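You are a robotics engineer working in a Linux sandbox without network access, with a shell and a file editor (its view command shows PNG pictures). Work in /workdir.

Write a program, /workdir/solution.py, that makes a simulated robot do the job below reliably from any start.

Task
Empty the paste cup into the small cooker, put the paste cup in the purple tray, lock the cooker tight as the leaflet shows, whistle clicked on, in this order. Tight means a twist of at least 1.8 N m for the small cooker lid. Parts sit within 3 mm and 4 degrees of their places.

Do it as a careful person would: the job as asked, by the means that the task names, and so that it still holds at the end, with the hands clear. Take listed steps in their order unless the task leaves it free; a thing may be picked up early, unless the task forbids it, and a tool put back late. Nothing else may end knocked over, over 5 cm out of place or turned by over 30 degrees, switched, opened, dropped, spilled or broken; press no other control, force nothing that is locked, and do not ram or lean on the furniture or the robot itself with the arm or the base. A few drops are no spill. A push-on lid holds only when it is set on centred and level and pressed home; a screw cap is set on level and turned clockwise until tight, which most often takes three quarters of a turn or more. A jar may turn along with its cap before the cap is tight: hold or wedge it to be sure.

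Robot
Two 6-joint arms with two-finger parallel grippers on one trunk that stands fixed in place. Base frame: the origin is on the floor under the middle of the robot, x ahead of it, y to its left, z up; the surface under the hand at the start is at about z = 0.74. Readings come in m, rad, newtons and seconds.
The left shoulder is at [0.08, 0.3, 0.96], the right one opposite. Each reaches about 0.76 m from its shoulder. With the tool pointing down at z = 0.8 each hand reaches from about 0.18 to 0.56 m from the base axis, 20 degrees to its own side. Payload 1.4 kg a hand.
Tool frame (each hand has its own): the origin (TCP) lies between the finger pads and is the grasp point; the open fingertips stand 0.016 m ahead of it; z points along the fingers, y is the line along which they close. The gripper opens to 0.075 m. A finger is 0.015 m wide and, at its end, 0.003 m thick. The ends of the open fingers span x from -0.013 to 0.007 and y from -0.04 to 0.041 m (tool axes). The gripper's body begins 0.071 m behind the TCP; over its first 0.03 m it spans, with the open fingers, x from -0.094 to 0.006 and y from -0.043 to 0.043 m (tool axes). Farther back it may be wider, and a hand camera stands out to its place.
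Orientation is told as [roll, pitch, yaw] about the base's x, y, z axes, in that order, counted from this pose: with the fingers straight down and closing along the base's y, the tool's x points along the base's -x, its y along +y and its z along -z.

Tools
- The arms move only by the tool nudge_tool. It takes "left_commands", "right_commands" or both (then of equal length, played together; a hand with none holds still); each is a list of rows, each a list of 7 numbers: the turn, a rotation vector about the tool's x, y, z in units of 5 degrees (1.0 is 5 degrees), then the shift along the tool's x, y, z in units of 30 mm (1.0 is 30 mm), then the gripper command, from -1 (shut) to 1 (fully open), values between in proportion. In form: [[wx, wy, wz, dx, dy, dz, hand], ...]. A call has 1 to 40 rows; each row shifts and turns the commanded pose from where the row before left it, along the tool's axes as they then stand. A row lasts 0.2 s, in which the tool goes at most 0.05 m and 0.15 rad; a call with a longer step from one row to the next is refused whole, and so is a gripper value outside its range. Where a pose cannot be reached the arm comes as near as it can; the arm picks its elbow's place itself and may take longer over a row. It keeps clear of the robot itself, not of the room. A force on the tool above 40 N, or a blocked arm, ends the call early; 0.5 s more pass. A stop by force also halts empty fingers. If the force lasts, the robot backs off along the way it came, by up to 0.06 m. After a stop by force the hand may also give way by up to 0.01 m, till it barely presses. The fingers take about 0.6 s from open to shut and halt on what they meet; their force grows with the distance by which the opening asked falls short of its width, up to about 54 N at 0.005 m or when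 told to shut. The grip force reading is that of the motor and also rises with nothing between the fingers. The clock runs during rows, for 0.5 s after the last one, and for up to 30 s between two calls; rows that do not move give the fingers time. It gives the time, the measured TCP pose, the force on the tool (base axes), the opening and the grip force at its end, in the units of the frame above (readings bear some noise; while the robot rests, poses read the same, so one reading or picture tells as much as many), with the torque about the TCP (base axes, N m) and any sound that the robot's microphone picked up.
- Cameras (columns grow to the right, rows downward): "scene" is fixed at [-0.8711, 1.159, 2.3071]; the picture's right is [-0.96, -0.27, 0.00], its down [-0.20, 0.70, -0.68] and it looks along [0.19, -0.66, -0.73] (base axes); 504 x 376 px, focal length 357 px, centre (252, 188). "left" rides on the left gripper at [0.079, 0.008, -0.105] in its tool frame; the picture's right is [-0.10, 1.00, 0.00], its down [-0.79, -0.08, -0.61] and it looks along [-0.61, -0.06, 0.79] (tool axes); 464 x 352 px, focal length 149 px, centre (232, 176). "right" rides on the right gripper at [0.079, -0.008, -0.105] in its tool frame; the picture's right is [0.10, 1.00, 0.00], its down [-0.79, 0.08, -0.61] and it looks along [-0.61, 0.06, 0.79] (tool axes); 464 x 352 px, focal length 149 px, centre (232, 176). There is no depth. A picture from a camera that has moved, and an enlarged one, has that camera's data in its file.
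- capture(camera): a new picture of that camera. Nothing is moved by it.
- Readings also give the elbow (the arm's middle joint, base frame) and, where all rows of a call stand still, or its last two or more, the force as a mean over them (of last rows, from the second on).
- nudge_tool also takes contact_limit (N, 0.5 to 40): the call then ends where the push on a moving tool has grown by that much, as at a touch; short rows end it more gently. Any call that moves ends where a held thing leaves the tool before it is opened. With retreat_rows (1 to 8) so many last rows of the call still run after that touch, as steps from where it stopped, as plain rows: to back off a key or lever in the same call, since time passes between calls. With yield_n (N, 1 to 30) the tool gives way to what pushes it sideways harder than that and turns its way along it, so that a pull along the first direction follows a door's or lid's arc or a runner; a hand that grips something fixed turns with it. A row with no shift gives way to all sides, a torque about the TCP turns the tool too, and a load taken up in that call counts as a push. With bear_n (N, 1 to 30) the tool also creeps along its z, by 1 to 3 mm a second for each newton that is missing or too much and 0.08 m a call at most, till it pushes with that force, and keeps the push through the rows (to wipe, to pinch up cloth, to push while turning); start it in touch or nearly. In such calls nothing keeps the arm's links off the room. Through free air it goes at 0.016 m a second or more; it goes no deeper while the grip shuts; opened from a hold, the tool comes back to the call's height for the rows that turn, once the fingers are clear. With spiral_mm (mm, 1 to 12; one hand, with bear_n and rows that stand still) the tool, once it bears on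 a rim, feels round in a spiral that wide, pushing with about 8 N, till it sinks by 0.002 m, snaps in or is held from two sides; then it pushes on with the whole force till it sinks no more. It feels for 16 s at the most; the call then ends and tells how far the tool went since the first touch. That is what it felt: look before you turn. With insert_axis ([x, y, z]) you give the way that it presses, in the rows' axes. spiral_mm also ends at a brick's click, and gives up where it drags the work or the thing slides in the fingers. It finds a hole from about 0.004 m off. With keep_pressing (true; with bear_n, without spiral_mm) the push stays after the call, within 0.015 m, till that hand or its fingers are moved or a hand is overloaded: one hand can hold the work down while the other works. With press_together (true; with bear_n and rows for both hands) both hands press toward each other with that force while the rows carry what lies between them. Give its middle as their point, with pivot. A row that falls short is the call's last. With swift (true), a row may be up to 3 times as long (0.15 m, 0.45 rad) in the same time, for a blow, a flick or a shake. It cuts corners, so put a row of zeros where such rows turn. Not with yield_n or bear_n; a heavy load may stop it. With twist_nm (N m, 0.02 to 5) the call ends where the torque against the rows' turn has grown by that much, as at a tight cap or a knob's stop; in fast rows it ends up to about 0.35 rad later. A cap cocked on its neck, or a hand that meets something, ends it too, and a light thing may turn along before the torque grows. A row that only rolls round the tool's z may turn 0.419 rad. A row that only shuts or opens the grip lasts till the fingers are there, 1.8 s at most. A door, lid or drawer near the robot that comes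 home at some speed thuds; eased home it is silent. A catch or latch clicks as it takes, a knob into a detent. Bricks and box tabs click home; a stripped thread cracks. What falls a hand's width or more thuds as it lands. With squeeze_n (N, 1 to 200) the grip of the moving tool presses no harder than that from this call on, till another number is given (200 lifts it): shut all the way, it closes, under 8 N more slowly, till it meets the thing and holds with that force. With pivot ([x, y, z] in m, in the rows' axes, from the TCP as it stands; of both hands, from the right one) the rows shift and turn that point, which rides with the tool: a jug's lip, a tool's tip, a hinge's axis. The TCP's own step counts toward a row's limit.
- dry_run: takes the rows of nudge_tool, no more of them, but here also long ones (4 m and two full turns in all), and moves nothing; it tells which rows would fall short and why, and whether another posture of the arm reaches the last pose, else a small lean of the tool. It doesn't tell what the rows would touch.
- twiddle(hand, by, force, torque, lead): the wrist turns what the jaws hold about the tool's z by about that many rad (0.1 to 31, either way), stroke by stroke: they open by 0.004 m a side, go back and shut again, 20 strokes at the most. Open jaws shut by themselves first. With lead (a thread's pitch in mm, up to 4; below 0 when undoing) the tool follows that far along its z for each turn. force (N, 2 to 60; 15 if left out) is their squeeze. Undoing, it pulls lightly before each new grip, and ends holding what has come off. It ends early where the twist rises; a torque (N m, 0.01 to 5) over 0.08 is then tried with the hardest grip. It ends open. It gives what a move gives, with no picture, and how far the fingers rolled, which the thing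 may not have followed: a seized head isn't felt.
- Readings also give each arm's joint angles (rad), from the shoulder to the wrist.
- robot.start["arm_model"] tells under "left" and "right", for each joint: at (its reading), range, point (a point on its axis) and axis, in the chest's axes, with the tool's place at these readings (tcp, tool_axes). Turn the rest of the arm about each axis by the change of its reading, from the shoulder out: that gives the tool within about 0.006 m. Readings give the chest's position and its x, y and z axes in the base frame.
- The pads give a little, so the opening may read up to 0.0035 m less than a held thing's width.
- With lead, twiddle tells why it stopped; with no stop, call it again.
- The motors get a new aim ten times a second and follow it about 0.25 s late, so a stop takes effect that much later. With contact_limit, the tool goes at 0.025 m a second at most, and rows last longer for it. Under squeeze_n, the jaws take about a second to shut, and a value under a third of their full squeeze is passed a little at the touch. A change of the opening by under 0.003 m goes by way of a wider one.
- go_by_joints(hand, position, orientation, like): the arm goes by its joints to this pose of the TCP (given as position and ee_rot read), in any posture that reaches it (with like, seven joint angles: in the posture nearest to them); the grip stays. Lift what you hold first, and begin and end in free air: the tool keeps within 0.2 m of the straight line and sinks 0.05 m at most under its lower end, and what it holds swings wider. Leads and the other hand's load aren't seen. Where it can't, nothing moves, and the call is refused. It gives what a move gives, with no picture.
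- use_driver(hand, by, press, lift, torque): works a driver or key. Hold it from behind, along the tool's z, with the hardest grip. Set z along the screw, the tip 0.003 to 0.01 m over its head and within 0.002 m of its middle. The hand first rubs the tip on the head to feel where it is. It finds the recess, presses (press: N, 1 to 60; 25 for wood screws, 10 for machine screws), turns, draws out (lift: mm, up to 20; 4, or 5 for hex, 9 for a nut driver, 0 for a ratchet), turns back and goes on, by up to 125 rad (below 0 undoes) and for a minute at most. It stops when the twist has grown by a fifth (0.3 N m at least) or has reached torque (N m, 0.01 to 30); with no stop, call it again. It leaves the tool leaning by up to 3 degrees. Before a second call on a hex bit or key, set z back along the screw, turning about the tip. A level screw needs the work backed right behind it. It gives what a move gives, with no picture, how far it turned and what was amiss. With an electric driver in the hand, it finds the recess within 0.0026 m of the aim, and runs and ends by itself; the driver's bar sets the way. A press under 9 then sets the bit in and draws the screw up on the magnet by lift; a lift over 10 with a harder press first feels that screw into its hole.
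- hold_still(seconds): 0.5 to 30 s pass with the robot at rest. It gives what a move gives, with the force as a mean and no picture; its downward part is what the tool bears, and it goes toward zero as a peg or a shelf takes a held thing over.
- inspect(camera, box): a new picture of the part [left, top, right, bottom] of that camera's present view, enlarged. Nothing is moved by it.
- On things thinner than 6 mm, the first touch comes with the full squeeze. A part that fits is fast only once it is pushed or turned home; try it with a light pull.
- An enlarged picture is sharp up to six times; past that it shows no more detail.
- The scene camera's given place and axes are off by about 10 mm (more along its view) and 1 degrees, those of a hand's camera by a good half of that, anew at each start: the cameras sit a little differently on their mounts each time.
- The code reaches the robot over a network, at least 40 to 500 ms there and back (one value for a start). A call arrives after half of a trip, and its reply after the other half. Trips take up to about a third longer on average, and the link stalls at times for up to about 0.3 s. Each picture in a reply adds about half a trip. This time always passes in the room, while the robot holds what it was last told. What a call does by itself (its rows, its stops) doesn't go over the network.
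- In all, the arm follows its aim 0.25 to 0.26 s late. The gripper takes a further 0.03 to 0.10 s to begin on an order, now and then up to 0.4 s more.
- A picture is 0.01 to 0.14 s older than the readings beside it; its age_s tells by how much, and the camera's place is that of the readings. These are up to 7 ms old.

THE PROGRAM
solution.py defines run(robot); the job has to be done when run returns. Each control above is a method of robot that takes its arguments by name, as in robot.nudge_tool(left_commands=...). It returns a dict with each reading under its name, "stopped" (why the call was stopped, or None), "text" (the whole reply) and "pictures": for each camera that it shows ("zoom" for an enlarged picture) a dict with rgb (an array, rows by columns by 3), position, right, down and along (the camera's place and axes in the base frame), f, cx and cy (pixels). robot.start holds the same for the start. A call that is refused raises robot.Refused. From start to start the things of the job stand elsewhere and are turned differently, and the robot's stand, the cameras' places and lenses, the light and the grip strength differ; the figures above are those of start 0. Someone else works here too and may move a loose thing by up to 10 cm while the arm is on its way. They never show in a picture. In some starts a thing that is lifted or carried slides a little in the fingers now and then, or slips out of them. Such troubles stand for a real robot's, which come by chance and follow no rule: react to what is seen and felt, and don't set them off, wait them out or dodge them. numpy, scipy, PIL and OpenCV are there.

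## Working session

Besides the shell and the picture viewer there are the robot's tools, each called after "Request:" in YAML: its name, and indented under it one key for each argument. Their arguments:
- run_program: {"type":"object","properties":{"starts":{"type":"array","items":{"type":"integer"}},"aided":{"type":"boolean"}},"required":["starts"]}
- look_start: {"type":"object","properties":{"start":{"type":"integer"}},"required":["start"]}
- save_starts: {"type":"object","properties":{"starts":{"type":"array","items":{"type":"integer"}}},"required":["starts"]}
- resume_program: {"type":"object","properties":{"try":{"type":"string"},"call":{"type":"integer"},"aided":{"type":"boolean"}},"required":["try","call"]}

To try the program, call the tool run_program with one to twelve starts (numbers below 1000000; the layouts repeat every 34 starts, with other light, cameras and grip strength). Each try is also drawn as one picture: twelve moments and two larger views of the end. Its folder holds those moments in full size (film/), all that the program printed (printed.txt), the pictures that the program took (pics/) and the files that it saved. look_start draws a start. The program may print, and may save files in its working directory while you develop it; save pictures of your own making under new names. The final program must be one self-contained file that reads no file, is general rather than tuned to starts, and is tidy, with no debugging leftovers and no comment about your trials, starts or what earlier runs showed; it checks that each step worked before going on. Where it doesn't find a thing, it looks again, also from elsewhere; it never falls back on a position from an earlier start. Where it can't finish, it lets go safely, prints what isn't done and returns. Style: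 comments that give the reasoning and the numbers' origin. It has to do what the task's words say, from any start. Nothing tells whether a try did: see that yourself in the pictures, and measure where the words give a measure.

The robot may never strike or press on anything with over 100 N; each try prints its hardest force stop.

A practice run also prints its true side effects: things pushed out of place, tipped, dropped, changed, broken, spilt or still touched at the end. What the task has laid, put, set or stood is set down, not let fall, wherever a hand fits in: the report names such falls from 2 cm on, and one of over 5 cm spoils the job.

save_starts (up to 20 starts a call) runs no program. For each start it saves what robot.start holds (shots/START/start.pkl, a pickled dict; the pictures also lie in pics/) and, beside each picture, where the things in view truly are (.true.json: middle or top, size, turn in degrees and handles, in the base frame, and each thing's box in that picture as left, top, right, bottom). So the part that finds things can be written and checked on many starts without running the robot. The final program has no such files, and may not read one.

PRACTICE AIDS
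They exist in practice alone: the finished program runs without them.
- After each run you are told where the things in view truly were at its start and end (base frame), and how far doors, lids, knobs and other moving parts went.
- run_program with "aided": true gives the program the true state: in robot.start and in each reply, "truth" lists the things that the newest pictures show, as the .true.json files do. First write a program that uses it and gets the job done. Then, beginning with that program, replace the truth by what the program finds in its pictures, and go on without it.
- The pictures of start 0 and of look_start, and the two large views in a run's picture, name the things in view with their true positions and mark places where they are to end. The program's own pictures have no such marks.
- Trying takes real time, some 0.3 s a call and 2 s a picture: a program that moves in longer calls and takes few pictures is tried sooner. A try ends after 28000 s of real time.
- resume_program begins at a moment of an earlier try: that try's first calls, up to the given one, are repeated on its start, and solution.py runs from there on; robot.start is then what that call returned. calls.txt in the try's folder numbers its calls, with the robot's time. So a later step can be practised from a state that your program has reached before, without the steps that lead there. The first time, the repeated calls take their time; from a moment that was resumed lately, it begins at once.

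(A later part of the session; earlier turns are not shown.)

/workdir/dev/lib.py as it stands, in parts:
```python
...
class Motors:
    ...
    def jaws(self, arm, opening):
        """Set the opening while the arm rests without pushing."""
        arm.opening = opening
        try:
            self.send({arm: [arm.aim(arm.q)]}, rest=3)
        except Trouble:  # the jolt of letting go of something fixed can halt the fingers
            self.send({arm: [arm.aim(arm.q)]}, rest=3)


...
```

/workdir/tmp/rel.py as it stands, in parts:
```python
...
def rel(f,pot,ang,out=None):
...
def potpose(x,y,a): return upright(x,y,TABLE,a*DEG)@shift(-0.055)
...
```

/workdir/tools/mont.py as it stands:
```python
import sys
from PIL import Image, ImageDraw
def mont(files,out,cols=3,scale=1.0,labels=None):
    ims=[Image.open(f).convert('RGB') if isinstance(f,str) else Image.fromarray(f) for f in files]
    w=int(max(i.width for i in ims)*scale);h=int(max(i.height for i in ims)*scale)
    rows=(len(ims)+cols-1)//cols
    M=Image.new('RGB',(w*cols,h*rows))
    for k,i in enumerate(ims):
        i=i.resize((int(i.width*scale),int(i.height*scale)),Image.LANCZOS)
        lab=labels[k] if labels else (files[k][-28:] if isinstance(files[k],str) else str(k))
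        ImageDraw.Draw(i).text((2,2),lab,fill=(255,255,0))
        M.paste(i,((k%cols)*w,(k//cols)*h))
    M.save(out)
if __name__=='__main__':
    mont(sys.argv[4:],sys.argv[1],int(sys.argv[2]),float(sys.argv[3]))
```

```bash
cd /workdir && cat src/30_things.py
```

```text
# -------------------------------------------------------------------- things
# Each thing has its frame at the middle of its foot, with x along its handle. Sizes are the parts' own,
# measured on them.

GREY, PURPLE, YELLOW, STEEL, RED, DARK, WHITE, GLOSS, ANY = range(9)  # colour features; ANY expects nothing


def ring(radius, z, count):
    angle = (np.arange(count) + 0.5) * 2 * np.pi / count
    return vectors(radius * np.cos(angle), radius * np.sin(angle), z)


class Drum:
    """An upright cylinder, or a ring if it has a hole."""

    def __init__(self, radius, low, high, hole=-1.0):
        self.radius, self.low, self.high, self.hole = radius, low, high, hole

    def sideways(self, x, y):
        out = np.hypot(x, y)
        return np.maximum(out - self.radius, self.hole - out)

    def distance(self, points):
        side = self.sideways(points[..., 0], points[..., 1])
        level = np.maximum(points[..., 2] - self.high, self.low - points[..., 2])
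        return np.hypot(np.maximum(side, 0), np.maximum(level, 0)) + np.minimum(np.maximum(side, level), 0)

    def skin(self):
        count = int(self.radius / 0.003) + 6
        return np.vstack([ring(self.radius, z, count) for z in (self.low, self.high)])


class Block(Drum):
    """A box, given by its spans along x and y."""

    def __init__(self, xs, ys, low, high):
        self.xs, self.ys, self.low, self.high = xs, ys, low, high

    def sideways(self, x, y):
        x, y = np.maximum(self.xs[0] - x, x - self.xs[1]), np.maximum(self.ys[0] - y, y - self.ys[1])
        return np.hypot(np.maximum(x, 0), np.maximum(y, 0)) + np.minimum(np.maximum(x, y), 0)

    def skin(self):
        return np.array(list(itertools.product(np.linspace(*self.xs, 6), self.ys, (self.low, self.high))))


# An outline is a function of the eye's place in the thing's frame. It gives one row for each edge point:
# the point, the outward normal, the tangent, the feature found inside, and how far inside to test it.

def edge_rows(points, normals, tangents, feature, inset):
    points, normals, tangents = np.broadcast_arrays(points, normals, tangents)
    return np.hstack([points, normals, tangents, np.tile([feature, inset], (len(points), 1))])


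def wall(points, normals, high, feature, inset):
    """An upright wall's outline is its foot where it faces the eye, and its top where it faces away."""
    def outline(eye):
        facing = ((eye - points) * normals).sum(1) > 0
        seen = np.c_[points[:, :2], np.where(facing == (eye[2] > points[:, 2]), points[:, 2], high)]
        return edge_rows(seen, normals, np.cross([0, 0, 1], normals), feature, inset)
    return outline


def arc(radius, z, feature, inset, count=40):
    """The foot of a round wall, on the side that faces the eye."""
    def outline(eye):
        angle = np.arctan2(eye[1], eye[0]) + np.linspace(-0.9, 0.9, count) * np.arccos(min(radius / length(eye[:2]), 1))
        normals = vectors(np.cos(angle), np.sin(angle), 0)
        rows = edge_rows(radius * normals + [0, 0, z], normals, np.cross([0, 0, 1], normals), feature, inset)
        return rows if length(eye[:2]) > 0.4 * abs(eye[2] - z) + radius else rows[:0]  # hidden from above
    return outline


def circle(radius, low, high, feature, inset, count=60, hole=False):
    return wall(ring(radius, low, count), ring(-1.0 if hole else 1.0, 0, count), high, feature, inset)


def border(corners, feature, inset, spacing=0.008):
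    """A wall through corners (x, y, low, high) that run anticlockwise, and its mirror image about x."""
    corners, points, normals = np.array(corners), [], []
    for a, b in zip(corners, corners[1:]):
        count = int(length((b - a)[:2]) / spacing) + 1
        points += [a + (b - a) * (i + 0.5) / count for i in range(count)]
        normals += [np.array([b[1] - a[1], a[0] - b[0], 0]) / length((b - a)[:2])] * count
    points, normals = np.vstack([points, np.multiply(points, [1, -1, 1, 1])]), np.array(normals)
    return wall(points[:, :3], np.vstack([normals, normals * [1, -1, 1]]), points[:, 3], feature, inset)


def flanks(xs, ys, low, high, feature=ANY):
    """The two upright lines at which a wall through some points turns away from the eye."""
    corners = vectors(xs, ys, 0)
    middle = corners.mean(0)

    def outline(eye):
        rays, sight = (corners - eye)[:, :2], (middle - eye)[:2]
        angle = np.arctan2(rays @ [-sight[1], sight[0]], rays @ sight)
        points = corners[np.repeat([angle.argmin(), angle.argmax()], 5)]
        heights = vectors(0, 0, np.tile(np.linspace(low, high, 5), 2))
        rows = edge_rows(points + heights, points - middle, [0, 0, 1], feature, 0.004)
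        return rows if length(rays).min() > 0.6 * abs(eye[2] - high) else rows[:0]  # too short from above
    return outline


def silhouette(profile, feature, inset, count):
    """The outline of a convex turned shape from any side; its profile is given as corners (radius, z)."""
    corners = np.vstack([ring(radius, z, 48) for radius, z in profile])

    def outline(eye):
        rays, sight = corners - eye, corners.mean(0) - eye
        flat = rays @ null_space(sight[None]) / (rays @ sight)[:, None]
        hull = cv2.convexHull(flat.astype(np.float32), returnPoints=False)[:, 0]
        hull = np.r_[hull, hull[0]]
        way = np.r_[0, np.cumsum(length(np.diff(flat[hull], axis=0)))]
        at = np.interp((np.arange(count) + 0.5) / count * way[-1], way, np.arange(len(hull)))
        first, second = corners[hull[at.astype(int)]], corners[hull[at.astype(int) + 1]]
        points = first + (at % 1)[:, None] * (second - first)
        return edge_rows(points, points - corners.mean(0), unit(second - first), feature, inset)
    return outline


class Thing:
    """A part with its shape for planning (`solids`), for finding (`spots`) and for measuring (`edges`).

    `spots` are (feature, points, weight) that do not depend on how it is turned. `pose` is relative to
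    `parent`: an arm's tool, another thing, or None for the base frame. Once it has been `handled`, it may
    have fallen. A tall thing may then lie in one of its odd `stances` and show its `side` spots; a flat one
    may lean any way, which only its `marks` tell.
    """

    def __init__(self, name, solids, spots, edges, turns=False, weight=0.0, centre=(0, 0, 0), stances=None, side=None,
                 marks=()):
        self.name, self.solids, self.spots, self.edges, self.turns = name, solids, spots, edges, turns
        self.weight, self.centre = weight, np.array([centre], float)
        self.stances, self.side, self.marks = stances, side, marks
        self.pose = self.parent = None
        self.taken = self.lost = None  # the point of it at which the jaws have shut, and its pose when it left them
        self.hidden = self.handled = self.fallen = self.full = False
        self.skin = np.vstack([solid.skin() for solid in solids]) if solids else None
        self.size = length(self.skin).max() if solids else 0.0

    def world(self):
        if self.parent is None:
            return self.pose
        return (self.parent.tool() if isinstance(self.parent, Arm) else self.parent.world()) @ self.pose

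    def holder(self):
        return self.parent if isinstance(self.parent, Arm) else None

    def outline(self, eye):
        """All edge rows, with their normals turned square to the line of sight."""
        rows = np.vstack([edge(eye) for edge in self.edges])
        square = unit(np.cross(rows[:, 6:9], rows[:, :3] - eye))
        rows[:, 3:6] = square * np.sign((square * rows[:, 3:6]).sum(1))[:, None]
        return rows

    def distance(self, points):
        return np.min([solid.distance(points) for solid in self.solids], axis=0)


TRAY_FLOOR = 0.004
TRAY_HALF = np.array([0.11, 0.155])
GASKET_REST = 0.014  # the gasket waits on four posts, which stand crosswise in the tray
GASKET_RADIUS = 0.0765  # of the middle of its section
POT_TOP = 0.108
GASKET_SEAT = 0.105  # the ledge inside the pot's rim
LID_SEAT = 0.098  # the skirt of a seated lid reaches 10 mm below the pot's rim
PIN_TOP, WHISTLE_SEAT = 0.0485, 0.0355  # above the lid's foot
HANDLE_END = 0.2138
# The cooker as a floor for what falls on it: heights at some radii, without its lid and with it.
COOKER_RADII, OPEN_TOP, SHUT_TOP = (0.045, 0.07, 0.087, 0.094), (0.085, 0.109, 0.109, 0), (0.122, 0.118, 0.114, 0)


def handle(low, high):
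    """Solids and outlines of the long handle, which the pot and the lid have alike."""
    corners = np.array([(HANDLE_END, 0), (HANDLE_END, 0.0085), (0.2072, 0.0139), (0.14, 0.0124), (0.115, 0.0177),
                        (0.09, 0.0184)])
    ends = flanks(*np.vstack([corners, corners * [1, -1]]).T, low + 0.003, high - 0.003, GLOSS)

    def tip(eye):
        rows = ends(eye)
        return rows[rows[:, 0] > 0.2]
    root = Block((0.071, 0.125), (-0.0185, 0.0185), low, high)
    grip = Block((0.12, HANDLE_END), (-0.014, 0.014), low, high)
    return [root, grip], [border([(x, y, low, high) for x, y in corners], GLOSS, 0.005), tip]


def lying(radius, pivot, tilt):
    """A round thing on its side, at all headings about a point of its axis."""
    return turn(2, np.arange(0, 360, 20) * DEG) @ shift(-pivot, 0, radius) @ turn(1, tilt * DEG)


def back(radius, heights):
    """Points along the upper side of a thing that is `lying`."""
    across = np.array([-0.55, 0, 0.55])[:, None]
    return vectors(-radius * np.cos(across), radius * np.sin(across), heights).reshape(-1, 3)


def halo(radius, z):
    """A level ring about a point on the axis of a thing that is `lying`."""
    return ring(radius, 0, 12)[:, ::-1] + [0, 0, z]


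def make_things():
    # Upright steel walls mirror the table, so only their upper faces look grey.
    blocks, edges = handle(0.0737, 0.0888)
    pot = Thing(
        "pot",
        [Drum(0.076, 0, 0.1), Drum(0.0845, 0.101, 0.108), Block((-0.104, -0.075), (-0.023, 0.023), 0.077, 0.086),
         *blocks],
        [(GREY, ring(0.079, 0.107, 24), 1), (GREY, ring(0.06, 0.107, 12), -0.4), (GREY, ring(0.098, 0.107, 16), -0.6)],
        [circle(0.0842, 0.1075, 0.108, GREY, 0.004), circle(0.0738, 0.1028, 0.1056, GREY, 0.004, 48, hole=True), *edges,
         flanks(*ring(0.0759, 0, 120).T[:2], 0.015, 0.07), arc(0.0752, 0.0078, ANY, 0.004, 12),
         border([(x, y, 0.0783, 0.085) for x, y in ((-0.088, 0.023), (-0.104, 0.023), (-0.104, 0))], GREY, 0.005)],
        turns=True)
    blocks, edges = handle(0.017, 0.0316)
    lid = Thing(
        "lid",
        [Drum(0.089, 0, 0.016), Drum(0.05, 0.01, 0.025), Drum(0.004, 0.02, 0.05),
         Block((0.1, 0.195), (-0.0107, 0.0107), 0, 0.017), *blocks],
        [(GREY, ring(0.035, 0.025, 8), 0.5), (GREY, ring(0.064, 0.02, 20), 0.5), (GREY, ring(0.105, 0.006, 24), -1)],
        [circle(0.0866, 0.0131, 0.0167, GREY, 0.005, 72), arc(0.0882, 0, ANY, 0.004, 24), *edges,
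         border([(0.19, 0.0107, 0.001, 0.017), (0.11, 0.0107, 0.001, 0.017)], GLOSS, 0.005)],
        turns=True, weight=3.2, centre=(0.06, 0, 0.02),
        # Leaning, it mirrors the table. There remain the white arrow, the dark handle, and the brass valve on grey.
        marks=[(WHITE, vectors(0.1, [-0.008, 0, 0.008], 0.0316), 0.3),
               (WHITE, vectors([0.082, 0.118] * 3, np.repeat([-0.008, 0, 0.008], 2), 0.0316), -0.3),
               (DARK, vectors(np.linspace(0.125, 0.205, 6), 0, 0.028), 0.2), (GREY, vectors([-0.035], 0, 0.028), -0.15),
               (GREY, np.vstack([ring(0.02, 0.025, 4), ring(0.055, 0.022, 10)]), 0.3)])
    gasket = Thing(
        "gasket", [Drum(0.0805, 0, 0.006, hole=0.0725)],
        [(DARK, ring(GASKET_RADIUS, 0.003, 24), 1), (DARK, ring(0.063, 0.003, 12), -0.5),
         (DARK, ring(0.09, 0.003, 12), -0.5)],
        [circle(0.0805, 0.0005, 0.0041, DARK, 0.004), circle(0.0721, 0.0005, 0.0041, DARK, 0.004, hole=True)],
        weight=0.2)
    cup = Thing(
        "cup", [Drum(0.028, 0, 0.072)],
        [(YELLOW, ring(0.018, 0.072, 12), 1), (YELLOW, ring(0.038, 0.072, 12), -1)],
        [circle(0.0274, 0.0715, 0.0715, STEEL, 0.004, 36),
         silhouette([(0.0232, 0), (0.0247, 0.002), (0.0276, 0.0715)], STEEL, 0.004, 28)],
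        weight=1.0, centre=(0, 0, 0.03), stances=lying(0.0247, 0.036, 87.6),
        side=[(STEEL, back(0.026, [0.006, 0.026, 0.046, 0.066]), 1), (STEEL, halo(0.05, 0.036) * [1, 0.8, 1], -1)])
    whistle = Thing(
        "whistle", [Drum(0.014, 0, 0.018), Drum(0.011, 0.018, 0.031)],
        [(RED, ring(0.006, 0.029, 6), 1), (RED, ring(0.024, 0.025, 10), -1)],
        [silhouette([(0.0111, 0.0192), (0.0111, 0.029), (0.0092, 0.0306), (0.003, 0.031)], RED, 0.004, 36),
         silhouette([(0.012, 0), (0.014, 0.003), (0.014, 0.015), (0.0111, 0.0192)], ANY, 0.004, 24)],
        weight=0.6, centre=(0, 0, 0.012), stances=lying(0.015, 0.025, 93),
        side=[(RED, back(0.011, [0.024, 0.028]), 1), (RED, halo(0.022, 0.025), -1),
              (GREY, back(0.014, [0.005, 0.012]), 0.4), (GREY, halo(0.03, 0.015), -0.4)])
    cup.full = True
    sides = [[(0.1092, 0), (0.1092, 0.14)], [(0.095, 0.1542), (-0.095, 0.1542)], [(-0.1092, 0.14), (-0.1092, 0)]]
    tray = Thing(
        "tray",
        [Block((x - 0.004, x + 0.004), (-0.155, 0.155), 0, 0.014) for x in (-0.106, 0.106)]
        + [Block((-0.11, 0.11), (y - 0.004, y + 0.004), 0, 0.014) for y in (-0.151, 0.151)],
        [(PURPLE, ring(r, 0, int(110 * r) + 3), 2.5 * r * (1 - (r / 0.18)**2)) for r in np.arange(0.015, 0.21, 0.02)],
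        [border([(x, y, 0.009, 0.009) for x, y in side], PURPLE, 0.006, 0.012) for side in sides], turns=True)
    # The gasket's posts and the leaflet are only ever obstacles. The leaflet is a tent card that faces the robot.
    spans = [((middle - 0.01, middle + 0.01), (-0.003, 0.003)) for middle in (-GASKET_RADIUS, GASKET_RADIUS)]
    posts = Thing("posts", [Block(*span[::way], 0, GASKET_REST) for span in spans for way in (1, -1)], [], [])

    def face(ys, zs):
        return vectors(0.364 * np.array(zs)[:, None], ys, np.array(zs)[:, None]).reshape(-1, 3)
    across, upward = np.linspace(-0.2, 0.2, 12), np.linspace(0.01, 0.25, 8)
    leaflet = Thing(
        "leaflet", [Block((x, 0.2), (-0.24, 0.24), 0, top) for x, top in ((-0.012, 0.09), (0.02, 0.18), (0.05, 0.27))],
        [(WHITE, face(across, upward), 1), (WHITE, face(across, [0.008]), 0.5),
         (GREY, face(across, [0]) - [0.012, 0, 0], -0.6),
         (WHITE, face([-0.2, 0.2], upward), 0.4), (WHITE, face([-0.225, 0.225], upward), -0.4)], [])
    return tray, pot, lid, cup, gasket, whistle, posts, leaflet


# A finger's section at some heights along the tool's z: its thickness at the camera's side (x = 5.6 mm)
# and the x of its far edge, in mm.
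FINGER_Z = np.array([-62, -41, -33, -25, -17, -9, -1, 7, 13.4, 15.5])
FINGER_THICKNESS = np.array([22, 20.3, 17, 13.6, 10.1, 7.1, 5.8, 4.3, 3.1, 1.5])
FINGER_FAR = np.array([-85, -55, -47.3, -40.8, -34.3, -28.1, -21.5, -13.4, -6.9, -4.4])


def finger_edges(width, side, z):
    """Points on a finger's outer near edge, inner near edge and far edge."""
    inner = width * 500 - 0.12
    return [vectors(x, side * y, z) / 1000 for x, y in (
        (5.6, inner + np.interp(z, FINGER_Z, FINGER_THICKNESS)), (5.6, inner),
        (np.interp(z, FINGER_Z, FINGER_FAR), inner + 0.041 * (15 - z)))]


def make_fingers(arm):
    """The fingers as a thing of known place, by which the camera's mount is calibrated."""
    def outline(_):
        rows = []
        for side in (-1, 1):
            near = finger_edges(arm.width, side, np.linspace(-38, 12.5, 30))[0]
            far = finger_edges(arm.width, side, np.linspace(-23, 12, 22))[2]
            tip = vectors(0.0051, side * (arm.width / 2 + np.array([0.0006, 0.0009, 0.0012])), 0.016)
            for points, normal in ((near, [0, side, 0]), (far, [0, -side, 0]), (tip, [0, 0, 1])):
                rows.append(edge_rows(points, normal, np.gradient(points, axis=0) * 1000, DARK, 0.0015))
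        return np.vstack(rows)
    fingers = Thing("fingers", [], [], [outline])
    fingers.pose, fingers.parent = np.eye(4), arm
    return fingers


def balls(points, radius):
    return np.concatenate([points, np.broadcast_to(radius, points.shape[:-1])[..., None]], -1)


def hand_parts(width):
    """The hand as convex groups of balls (x, y, z, radius) in tool axes; the fingers come first."""
    parts = []
    for side in (-1, 1):
        outer, inner, far = finger_edges(width, side, FINGER_Z)
        parts.append(balls(np.vstack([outer, inner, far, (outer + far)[:5] / 2]), 0.0005))
    body = itertools.product(np.linspace(-0.08, -0.008, 4), np.linspace(-0.04, 0.04, 4), [-0.085])
    return parts + [balls(np.array(list(body)), 0.017), balls(vectors(-0.044, 0, [-0.115, -0.14, -0.166]), 0.034),
                    np.array([[0.086, 0, -0.113, 0.02], [0.055, 0, -0.125, 0.01], [0.025, 0, -0.125, 0.01]])]


def link_parts(joints):
    """Upper arm, forearm and wrist link as rows of balls in the base frame."""
    parts = []
    for first, count, radius in ((1, 5, 0.04), (2, 7, 0.035), (3, 2, 0.038)):
        a, b = joints[..., first:first + 1, :], joints[..., first + 1:first + 2, :]
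        parts.append(balls(a + (b - a) * np.linspace(0, 1, count)[:, None], radius))
    return parts


def arm_parts(arm, q, width):
    tool, joints = arm.chain(q)
    return [balls(place(tool, part[:, :3]), part[:, 3]) for part in hand_parts(width)] + link_parts(joints)
```

```bash
cd /workdir; for f in $(grep -l "left the tool\|has left the hand" runs/*/printed.txt); do echo "$f: $(grep -i "trouble\|locked\|done" $f | cut -c1-70 | sed 's/Trouble: //; s/stopped in row//; s/the held thing//' | head -5 | tr '\n' '|')"; done | cut -c1-260; ls runs | sed 's/.*_start//' | sort -un | wc -l; cat tmp/rel.py | head -50
```

```text
runs/026_start5/printed.txt: the lid has not dropped into its seat.|the cooker is not where it was.|the lid is not tight.|the whistle has not clicked on.|the arm was stopped:  34 (left hand): the held |
runs/029_start1/printed.txt: the arm was stopped:  10 (left hand): the held |the gasket does not lie in its seat.|the gasket is not in the hand.|the lid is not where it was.|the lid is not where it was.|
runs/029_start3/printed.txt: the gasket does not lie in its seat.|the gasket has strayed on the way down.|the gasket has strayed on the way down.|the gasket has strayed on the way down.|the gasket has strayed on the way down.|
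runs/029_start5/printed.txt: the whistle cannot be brought to its place as it is held.|the whistle has not clicked on.|the whistle has not clicked on.|the whistle has not clicked on.|the arm was stopped:  13 (right hand): the held|
runs/030_start1/printed.txt: the arm was stopped:  10 (left hand): the held |All steps are done.|
runs/030_start5/printed.txt: the arm was stopped:  11 (left hand): the held |the whistle could not be lined up.|the arm was stopped:  34 (left hand): the held |the whistle is not where it was.|
runs/030_start6/printed.txt: the arm was stopped:  11 (left hand): the held |the lid is not where it was.|All steps are done.|
runs/030_start9/printed.txt: the gasket is not where it was.|the lid is not in the hand.|the arm was stopped:  1 (right hand): the held |All steps are done.|
runs/031_start10/printed.txt: the lid is not tight.|the lid turns freely.|the arm was stopped:  12 (left hand): the held |not found: lid.|
runs/031_start4/printed.txt: the arm was stopped:  33 (right hand): the held|the cup is not where it was.|the cup is not where it was.|the cup is not where it was.|
runs/031_start5/printed.txt: the arm was stopped:  10 (right hand): the held|the arm was stopped:  10 (right hand): the held|the lid is not where it was.|All steps are done.|
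runs/038_start15/printed.txt:  1 (left hand):  left the tool; t| 9 (left hand):  left the tool; t|the lid has left the hand.|no grasp leads on with the lid.|
runs/038_start16/printed.txt:  9 (right hand):  left the tool; |the gasket does not lie in its seat.| 11 (right hand):  left the tool;|All steps are done.|
runs/041_start15/printed.txt:  10 (left hand):  left the tool; |All steps are done.|
runs/041_start27/printed.txt:  13 (right hand):  left the tool;|All steps are done.|
runs/043_start30/printed.txt: dropped.|the gasket does not lie in its seat.|dropped.| 12 (right hand):  left the tool;|dropped.|
runs/043_start32/printed.txt: dropped.|dropped.| 10 (right hand):  left the tool;|dropped.|the whistle has not clicked on.|
runs/043_start4/printed.txt: dropped.|dropped.| 10 (left hand):  left the tool; |dropped.|All steps are done.|
runs/044_start100/printed.txt: the lid is not tight.|the lid is not tight.|the lid is not tight.|the lid turns freely.| 10 (right hand):  left the tool;|
runs/044_start101/printed.txt:  10 (left hand):  left the tool; | 10 (right hand):  left the tool;| 9 (left hand):  left the tool; t|All steps are done.|
runs/044_start70/printed.txt:  10 (right hand):  left the tool;|the lid is not where it was.|the lid could not be lined up.|All steps are done.|
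runs/044_start71/printed.txt:  10 (left hand):  left the tool; |All steps are done.|
runs/044_start77/printed.txt:  11 (left hand):  left the tool; |something is in the way of the hand.|All steps are done.|
runs/046_start210/printed.txt:  13 (right hand):  left the tool;|the lid is not tight.|The lid is locked; the twist read 3.4 N m.|All steps are done.|
runs/047_start215/printed.txt: the lid is not where it was.|The lid is locked; the twist read 3.0 N m.| 11 (left hand):  left the tool; |All steps are done.|
runs/048_start232/printed.txt:  10 (right hand):  left the tool;| 8 (right hand):  left the tool; |The lid is locked; the twist read 2.7 N m.|All steps are done.|
runs/048_start235/printed.txt: The lid is locked; the twist read 3.6 N m.|the whistle is not where it was.| 10 (left hand):  left the tool; | 10 (left hand):  left the tool; |All steps are done.|
runs/048_start236/printed.txt:  16 (right hand):  left the tool;|not found: cup.|the cup has fallen over with the paste in it.|the cup has fallen over with the paste in it.|the cup has fallen over with the paste in it.|
82
import sys, json, glob; sys.path[:0]=['/workdir/dev']
from lib import *
from PIL import Image
np.set_printoptions(precision=1, suppress=True, linewidth=200)
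class Cam:
    q=offset=np.zeros(6)
    def __init__(s,T): s.T=T
    def camera(s): return s.T
def pic(f):
    j=json.load(open(f[:-4]+'.json')); T=np.eye(4); R=np.array([j['right'],j['down'],j['along']]).T
    u,_,v=np.linalg.svd(R); T[:3,:3]=u@v; T[:3,3]=j['position']
    return Picture(dict(j,rgb=np.array(Image.open(f).convert('RGB'))),Cam(T),[])
def W():
    w=World.__new__(World); w.things=make_things(); w.tray,w.pot,w.lid,w.cup,w.gasket,w.whistle,w.posts,w.leaflet=w.things; w.random=np.random.default_rng(0); return w
def covs(p,pose,rot,tr,own):
    A=adjoint(invert(pose))@adjoint(p.arm.camera()); c=A@np.diag(np.r_[[rot*DEG]*3,[tr/1000]*3]**2)@A.T
    return c+np.diag(own**2)
def draw(p,w,out):
    im=cv2.resize((p.colour*255).astype(np.uint8),None,fx=2,fy=2)
    for t,c in ((w.pot,(0,255,0)),(w.lid,(255,0,0))):
        rows,_=w.visible(p,t,t.world()); px,_=p.project(invert(p.arm.camera())@t.world(),rows[:,:3])
        for x in px: cv2.circle(im,tuple(int(v) for v in x*2),1,c,-1)
    Image.fromarray(im).save(out)
def rel(f,pot,ang,out=None):
    p=pic(f); w=W(); w.pot.pose=pot; w.lid.pose=pot@upright(0,0,LID_SEAT,ang*DEG)
    for rot,tr,own in ((2.5,7,spread(0,2,1,0)),(1,3,spread(.5,1,1,1)),(.5,2,spread(.5,1,1,1))):
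        best=max((w.match(p,w.pot,pot,covs(p,pot,rot,tr,own)) for _ in range(3)),key=lambda x:x[1])
        p.arm.T=pot@invert(best[0])@p.arm.T
    s1=best[1]
    for own in (spread(3,4,4,4),spread(2,1,3,3),spread(2,1,3,3)):
        w.lid.pose,s2=max((w.match(p,w.lid,w.lid.pose,covs(p,w.lid.pose,0,0,own)) for _ in range(3)),key=lambda x:x[1])
    r=invert(pot)@w.lid.pose; h=heading(r); l=turn(2,-h)@r
    print(f[-30:],'score %d %d'%(s1,s2),'angle %.1f'%(h/DEG),'pitch(handle down) %.1f roll %.1f'%(l[0,2]/DEG,l[1,2]/DEG),'xyz',(origin(l)-[0,0,LID_SEAT])*1000)
    if out: draw(p,w,out)
def potpose(x,y,a): return upright(x,y,TABLE,a*DEG)@shift(-0.055)
if __name__=='__main__':
    d='/workdir/runs/046_start206/pics/'
    for n,a in (('114_zoom',36),('116_zoom',36),('118_zoom',36),('128_zoom',36),('130_zoom',36),('132_zoom',36),('137_zoom',28)):
        rel(d+n+'.png',potpose(.509,-.157,150),a,'/workdir/tmp/r_%s.png'%n[:3])
    for n in ('172_right','186_left','190_zoom','218_zoom'):
        rel(d+n+'.png',potpose(.507,-.157,138),10,'/workdir/tmp/r_%s.png'%n[:3])
```

```bash
cd /workdir && sed -n 62,74p src/50_plan.py; sed -n 194,231p src/50_plan.py; sed -n 300,400p src/50_plan.py; sed -n 385,393p src/40_vision.py
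```

```text
        world.lid: Hold(hand(0.105, 0, 0.031 + 0.002 * (lid > 40), np.pi * (1 - backward), lid * DEG),
                        -abs(lid - 20) / 80 - 0.15 * backward, 0.07, 0.0386, (3, 2, 2), yaws=np.zeros(1)),
        world.whistle: Hold(np.vstack([hand(0, 0, np.where(knob > 60, 0.009, 0.02), 0, knob * DEG), by_the_ends]),
                            np.r_[-np.minimum(abs(knob - 40) / 50, 1), -1, -1], 0.048, 0.0272, (1.2, 2.5, 2.5))}


def backed(tools, distance):
    """Tool poses drawn back upward, yet square to the jaws, so that these stay astride what lies between them."""
    jaws = tools[..., :3, 1]
    return shift(*np.moveaxis(np.asarray(distance)[..., None] * unit(UP - jaws * jaws[..., 2:]), -1, 0)) @ tools


def gap(solid, frame, parts):
    def free_places(self, thing):
        """Places on the table with room for a thing, the nearer the better."""
        world, count = self.world, 300 if thing.turns else 40
        x, y, yaw = world.random.uniform([*world.area[0], 0], [*world.area[1], 2 * np.pi], (10 * count, 3)).T
        spots = upright(x, y, TABLE, yaw)
        # A tall thing that has swung in the fingers may have to be set down leaning, and then rights itself.
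        # The hold of one that had fallen may only allow laying it down, turned another way.
        stances = [np.eye(4)] + [shift(z=0.2 * thing.skin[0, 0]) @ turn(1, 12 * DEG)] * bool(thing.side)
        stances += [thing.stances[0]] * 2 if thing.side and thing.fallen and not thing.full else []
        spots, count = spots @ np.resize(stances, spots.shape), count * len(stances)
        # A place is beside the tray, or for a small thing well inside it.
        outside = (abs(place(invert(world.tray.world()) @ spots, thing.skin)[..., :2]) - TRAY_HALF).max(-1)
        inside = (outside.max(1) < -0.03) & (thing is world.whistle)
        spots[inside, 2, 3] += TRAY_FLOOR
        spots = spots[(inside | (outside.min(1) > 0.015)) & (self.room_at(thing, spots) > 0.02)][:count]
        return Goal(None, spots, -length(origin(spots) - origin(thing.world())) - 2 * lean(spots))

    def stopover(self, thing, goal):
        """Free places to set a thing down for a new grasp, from which some hold leads on to the goal."""
        places = self.free_places(thing)
        merit = np.full(len(places.poses), -np.inf)
        for arm in self.arms:
            onward = self.access(arm, thing, goal)[0].max(0, initial=-np.inf) + self.holds[thing].merit
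            good = np.isfinite(onward)
            if good.any():
                here = self.access(arm, thing, places, self.holds[thing].tools[good])[0]
                merit = np.maximum(merit, (here + onward[good]).max(1))
        return Goal(None, places.poses[np.isfinite(merit)], merit[np.isfinite(merit)])

    def tray_places(self):
        """Places for the cup, the better the more room they leave at the things that are handled later."""
        world, (x, y) = self.world, TRAY_HALF - 0.047
        poses = shift(np.linspace(-x, x, 4)[:, None], np.linspace(-y, y, 7), TRAY_FLOOR).reshape(-1, 4, 4)
        spots = world.tray.world() @ poses
        room = self.room_at(world.cup, spots)
        good = (room > 0.012) & (length((origin(spots) - origin(world.gasket.world()))[:, :2]) > GASKET_RADIUS)
        return Goal(world.tray, poses[good], 10 * np.minimum(room[good], 0.06) - 0.6)

    def line(self, arm, goal):
        """Joint angles for a straight move of the tool."""
        step = difference(arm.tool(), goal)
        parts = np.linspace(0, 1, int(max(length(step[3:]) / 0.004, length(step[:3]) / 0.03)) + 2)[1:]
        path = arm.solve(arm.tool() @ small_move(parts[:, None] * step))
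        if arm.slack(path[-1]) < -0.5 * DEG or abs(np.diff([arm.q, *path], axis=0)).max() > 15 * DEG:
            raise Trouble("a straight move is out of reach")
        return path

    def route(self, arm, goal, detours=True):
        """A free joint path to a posture: direct if possible, else by random points, mostly higher up; or None."""
        carried, random = self.world.held(arm), self.world.random
        grip, others = carried and carried.pose, self.bulk(self.other(arm), self.other(arm).q)

        def room(q):
            return self.clearance(arm, q, max(arm.width, arm.opening), carried, grip, others=others)

        def spare(q):
            """Room beyond what is needed. Near its ends a path needs little more than they have themselves."""
            away = length(origin(arm.tool(q)) - origin(arm.tool(ends))[:, None])
            return room(q) - np.minimum(TRANSIT, (own[:, None] - 0.002 + 0.15 * away).min(0))

        def leg(a, b):
            path = np.linspace(a, b, int(abs(b - a) @ [25, 25, 20, 10, 10, 4]) + 2)
            if carried and carried.full:  # it has to stay upright
                poses = arm.tool(path) @ grip
                path = arm.solve(upright(*origin(poses).T, heading(poses)) @ invert(grip))
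                if arm.slack(path).min() < DEG or abs(np.diff(path, axis=0)).max() > 25 * DEG:
                    return None
            return path if (spare(path) > 0).all() else None

        ends = np.array([arm.q, goal])
        own = room(ends)
        if own[1] < 0.3 * ROOM or arm.slack(goal) < 0:
            return None
        direct = leg(*ends)
        if direct is not None or not detours:
            return direct
        # Ways grow from both ends until a point is reached from both. The later rounds feel out of tight spots.
        trees = [[end[None]] for end in ends]
        for rank, scatter in enumerate((0.2, 0.5) + (0.08, 0.2, 0.4) * 3):
            if rank < 2:
                middles = arm.q + random.uniform(-0.1, 1.1, (400, 1)) * (goal - arm.q) - 0.25 * SHOULDER
            else:
                middles = random.choice([way[-1] for way in min(trees, key=len)], 120)
            points = middles + scatter * random.normal(size=middles.shape)
            points = points[arm.slack(points) > SLACK]
            points = points[spare(points) > 0.01 * (rank < 2)]
            for point in points[np.argsort(length(points[:, None] - ends).sum(1))][:40]:
                reached = []
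                for tree in trees:
                    nearest_way = min(tree, key=lambda way: length(way[-1] - point))
                    for way in tree[:1] + [nearest_way] * (nearest_way is not tree[0]):
                        step = leg(way[-1], point)
                        if step is not None:
                            reached.append(np.vstack([way, step]))
                            tree.append(reached[-1])
                            break
                if len(reached) == 2:
                    return np.vstack([reached[0], reached[1][::-1]])
        return None

    def viewpoints(self, arm, points, distance, slant, others=None):
        """A few unlike postures from which a camera sees some points, best first, clear of the balls `others`.

        `distance` and `slant` (from the vertical) are those that the line of sight should have.
        """
        middle = (points.min(0) + points.max(0)) / 2
        bearing = np.arctan2(*(middle - arm.base)[1::-1])
        yaws, tilts = bearing + np.arange(-100, 101, 20) * DEG, np.arange(-5, 56, 10) * DEG
        yaw, tilt, far, aside = (v.ravel() for v in np.meshgrid(yaws, tilts, (0.8, 1, 1.25, 1.55), (-0.5, 0, 0.5)))
        # The part of the picture that the fingers leave free is centred 8 degrees off the tool's z.
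        sight = vectors(-0.14, aside, 1)
        sight *= (far * distance / length(sight))[:, None]
        tools = hand(*middle, yaw, tilt) @ shift(*-(origin(arm.mount) + sight).T)
        score = self.rate(arm, tools[None], arm.width, others=others, need=TRANSIT)
        good = np.isfinite(score)
        if not good.any():
            return []
        eyes, seen = origin(tools[good] @ arm.mount)[:, None], place(invert(tools[good] @ arm.mount), points)
        shown = (abs(seen[..., 0]) < 1.3 * seen[..., 2]) & (abs(seen[..., 1] / seen[..., 2] + 0.62) < 0.5)
        rays = points - eyes
        for *centre, radius in () if others is None else others[others[:, 3] > 0.005]:
            along = np.clip(((centre - eyes) * rays).sum(-1) / length(rays)**2, 0, 1)
            shown &= length(eyes + along[..., None] * rays - centre) > radius + 0.008
        shown &= self.in_sight(eyes, points)
        steep = np.arccos((eyes[:, 0, 2] - middle[2]) / (far[good] * distance))
        score = (0.2 * score - abs(np.log(far)) - 0.3 * abs(aside))[good] + 4 * shown.mean(1) - 5 * (steep - slant)**2
        score -= 0.5 * self.failures(eyes[:, 0])
        postures, order = [], np.argsort(-score)
        for q in arm.solve(tools[good][order[score[order] > score.max() - 0.8]]):
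            if all(length(q - better) > 0.4 for better in postures):
                postures.append(q)
        return postures[:8]
        views, each = invert(camera) @ feet[near], np.zeros((len(stances), *near.shape), np.float32)
        for scores, stance in zip(each, stances):
            scores[near] = picture.spot_score(views @ stance, spots)
        scores, found = each.max(0), []
        peaks = np.argwhere((scores == cv2.dilate(scores, np.ones((11, 11)))) & (scores > 0.2))
        for i, j in sorted(peaks, key=lambda peak: -scores[tuple(peak)])[:8]:
            stance = stances[each[:, i, j].argmax()]
            # The leaflet's drawings can look like the things, so what is seen against it does not count.
            top = origin(feet[i, j] @ stance @ shift(z=0 if thing.turns else thing.skin[:, 2].max()))
```

```bash
cd /workdir && ls runs/048_start226/pics/*.png | xargs -n1 basename | tr '\n' ' ' | sed 's/.png//g'; echo; awk '{printf "%s:%s:%s ", $1,$2,substr($4,1,1)}' runs/048_start226/calls.txt; grep -n -i "stop\|overs" notes* 2>/dev/null | head; ls
```

```text
000_left 000_right 000_scene 001_zoom 002_zoom 004_right 005_left 008_right 010_zoom 017_zoom 023_zoom 024_left 035_zoom 040_left 041_zoom 042_zoom 053_left 054_zoom 055_zoom 058_left 060_zoom 065_zoom 069_right 070_zoom 071_zoom 082_right 084_right 087_zoom 091_zoom 095_left 096_zoom 099_zoom 100_zoom 104_zoom 105_zoom 108_zoom 109_zoom 114_zoom 116_right 118_zoom 126_left 127_zoom 135_right 137_right 140_zoom 148_left 149_zoom 153_zoom 155_zoom 157_zoom 159_zoom 164_zoom 203_right 205_right 208_zoom 213_zoom 217_left 218_zoom 222_zoom 223_zoom 225_zoom 226_zoom 237_right 241_left 242_zoom 
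1:0.1:i 2:0.2:i 3:2.7:n 4:2.8:c 5:3.7:c 6:8.2:n 7:8.2:c 8:11.1:n 9:11.2:i 10:14.0:n 11:15.0:n 12:16.3:n 13:19.3:n 14:19.4:i 15:25.1:n 16:29.1:n 17:32.1:n 18:32.1:i 19:32.4:c 20:41.2:n 21:44.4:n 22:49.2:n 23:52.4:n 24:56.2:n 25:63.5:n 26:63.6:i 27:68.4:n 28:73.9:n 29:77.5:n 30:77.5:c 31:77.9:i 32:78.1:i 33:80.4:n 34:82.4:n 35:84.0:n 36:85.3:n 37:87.3:n 38:92.5:n 39:95.9:n 40:96.0:c 41:96.3:i 42:96.8:i 43:102.2:n 44:102.3:c 45:105.5:n 46:105.5:i 47:107.2:n 48:108.6:n 49:111.3:n 50:111.4:i 51:120.8:n 52:125.0:n 53:125.1:c 54:125.4:i 55:125.7:i 56:128.1:n 57:130.0:n 58:131.6:n 59:133.0:n 60:135.0:n 61:142.1:n 62:145.3:n 63:145.4:c 64:148.7:n 65:148.8:c 66:152.8:n 67:152.8:i 68:154.7:n 69:156.1:n 70:159.3:n 71:159.4:i 72:163.6:n 73:168.2:n 74:168.3:c 75:168.6:i 76:170.9:n 77:172.0:n 78:172.0:i 79:172.3:i 80:173.5:n 81:174.4:n 82:174.5:i 83:174.8:i 84:176.0:n 85:177.0:n 86:177.1:i 87:177.3:i 88:179.1:n 89:180.5:n 90:182.5:n 91:182.6:i 92:187.2:n 93:187.2:c 94:189.8:n 95:189.9:i 96:192.2:n 97:193.6:n 98:196.2:n 99:203.3:n 100:206.3:n 101:206.4:c 102:206.6:i 103:209.0:n 104:211.2:n 105:212.8:n 106:214.1:n 107:216.1:n 108:219.9:n 109:220.0:c 110:224.0:n 111:224.1:c 112:226.7:n 113:226.8:i 114:228.9:n 115:230.3:n 116:232.9:n 117:238.9:n 118:244.2:n 119:248.9:n 120:248.9:c 121:249.2:i 122:251.6:n 123:252.6:n 124:252.7:i 125:253.9:n 126:254.0:i 127:256.6:n 128:256.7:i 129:258.9:n 130:259.0:i 131:262.2:n 132:263.6:n 133:265.6:n 134:265.6:i 135:269.0:n 136:272.4:n 137:275.2:n 138:276.2:n 139:278.2:n 140:278.3:d 141:279.3:n 142:279.4:d 143:280.3:n 144:280.4:d 145:281.4:n 146:281.5:d 147:282.6:n 148:282.6:d 149:283.6:n 150:283.7:d 151:284.9:n 152:284.9:d 153:285.9:n 154:286.0:d 155:287.0:n 156:287.1:d 157:288.1:n 158:288.1:d 159:289.1:n 160:289.2:d 161:290.2:n 162:290.2:d 163:291.2:n 164:291.3:d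 165:292.3:n 166:294.7:n 167:296.9:n 168:299.2:n 169:304.3:n 170:307.4:n 171:307.5:c 172:311.1:n 173:311.2:c 174:313.8:n 175:313.9:i 176:316.0:n 177:316.9:n 178:318.3:n 179:320.9:n 180:321.0:i 181:325.9:n 182:330.4:n 183:330.5:c 184:330.8:i 185:333.1:n 186:334.1:n 187:335.1:n 188:335.2:i 189:335.4:i 190:336.6:n 191:336.6:i 192:336.9:i 193:339.0:n 194:340.6:n 195:342.2:n 196:343.8:n 197:345.3:n 198:346.7:n 199:348.7:n 200:353.1:n 201:357.3:n 202:357.4:c 203:363.0:n 204:368.0:n 205:368.1:c 206:370.1:i 207:375.5:n __pycache__
dev
old
pics
runs
shots
solution.py
src
start0
tmp
tools
```

```bash
cd /workdir && cat > tmp/rel2.py <<'E'
import sys; sys.path[:0]=['/workdir/tmp']
from rel import *
R={226:(.509,-.157,147),227:(.503,-.01,143),228:(.459,-.009,139),230:(.458,-.057,146),231:(.508,-.059,137),233:(.459,-.058,145),234:(.457,-.108,146)}
for n,p in R.items():
    f=sorted(glob.glob('/workdir/runs/048_start%d/pics/*.png'%n))[-3]
    rel(f,potpose(*p),0)
d='/workdir/runs/048_start226/pics/'
for n in ('203_right','217_left','218_zoom','222_zoom'): rel(d+n+'.png',potpose(*R[226]),0,'/workdir/tmp/r_%s.png'%n[:3])
for n,a in (('157_zoom',36),('159_zoom',36),('164_zoom',27)): rel(d+n+'.png',potpose(.509,-.157,150),a)
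E
python3 tmp/rel2.py; P=runs/048_start226/pics; python3 tools/mont.py tmp/m.png 2 1.6 $P/203_right.png $P/218_zoom.png $P/222_zoom.png $P/164_zoom.png
```

```text
48_start226/pics/237_right.png score 0 40 angle -2.5 pitch(handle down) 0.5 roll 1.0 xyz [ 2.2 -9.1  4.7]
48_start227/pics/188_right.png score 0 30 angle 3.4 pitch(handle down) -2.7 roll -0.5 xyz [  5.6 -13.1  -7.6]
48_start228/pics/194_right.png score 0 38 angle 0.3 pitch(handle down) 1.1 roll 0.3 xyz [ 4.2  2.4 -5. ]
48_start230/pics/195_right.png score 0 31 angle -5.1 pitch(handle down) 0.9 roll 0.4 xyz [-5.4 13.9  1.9]
48_start231/pics/240_right.png score 0 35 angle -1.4 pitch(handle down) 0.6 roll 3.0 xyz [ 4.2  6.5 -8.4]
48_start233/pics/238_right.png score 0 27 angle 0.8 pitch(handle down) 2.0 roll 1.4 xyz [-2.6  6.5 -5. ]
48_start234/pics/197_right.png score 0 36 angle 3.7 pitch(handle down) 3.1 roll 0.5 xyz [ -0.7 -15.2  11.6]
48_start226/pics/203_right.png score 0 33 angle -3.5 pitch(handle down) 1.6 roll -0.6 xyz [-7.3  0.   7.7]
048_start226/pics/217_left.png score 0 28 angle -3.6 pitch(handle down) -0.5 roll 2.7 xyz [ 0.4 -3.  -4.8]
048_start226/pics/218_zoom.png score 0 0 angle -0.0 pitch(handle down) 0.0 roll 0.0 xyz [-0.  0. -0.]
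048_start226/pics/222_zoom.png score 0 34 angle -3.4 pitch(handle down) -0.8 roll 1.5 xyz [ 0.6 -3.7 -4.4]
048_start226/pics/157_zoom.png score 37 28 angle 36.8 pitch(handle down) -1.2 roll -0.9 xyz [-0.7 -0.1  5.4]
048_start226/pics/159_zoom.png score 36 26 angle 36.9 pitch(handle down) 1.5 roll -1.9 xyz [-1.6  1.4  3.9]
048_start226/pics/164_zoom.png score 37 31 angle 28.4 pitch(handle down) -0.2 roll -0.4 xyz [-1.1  0.6  0.6]
```

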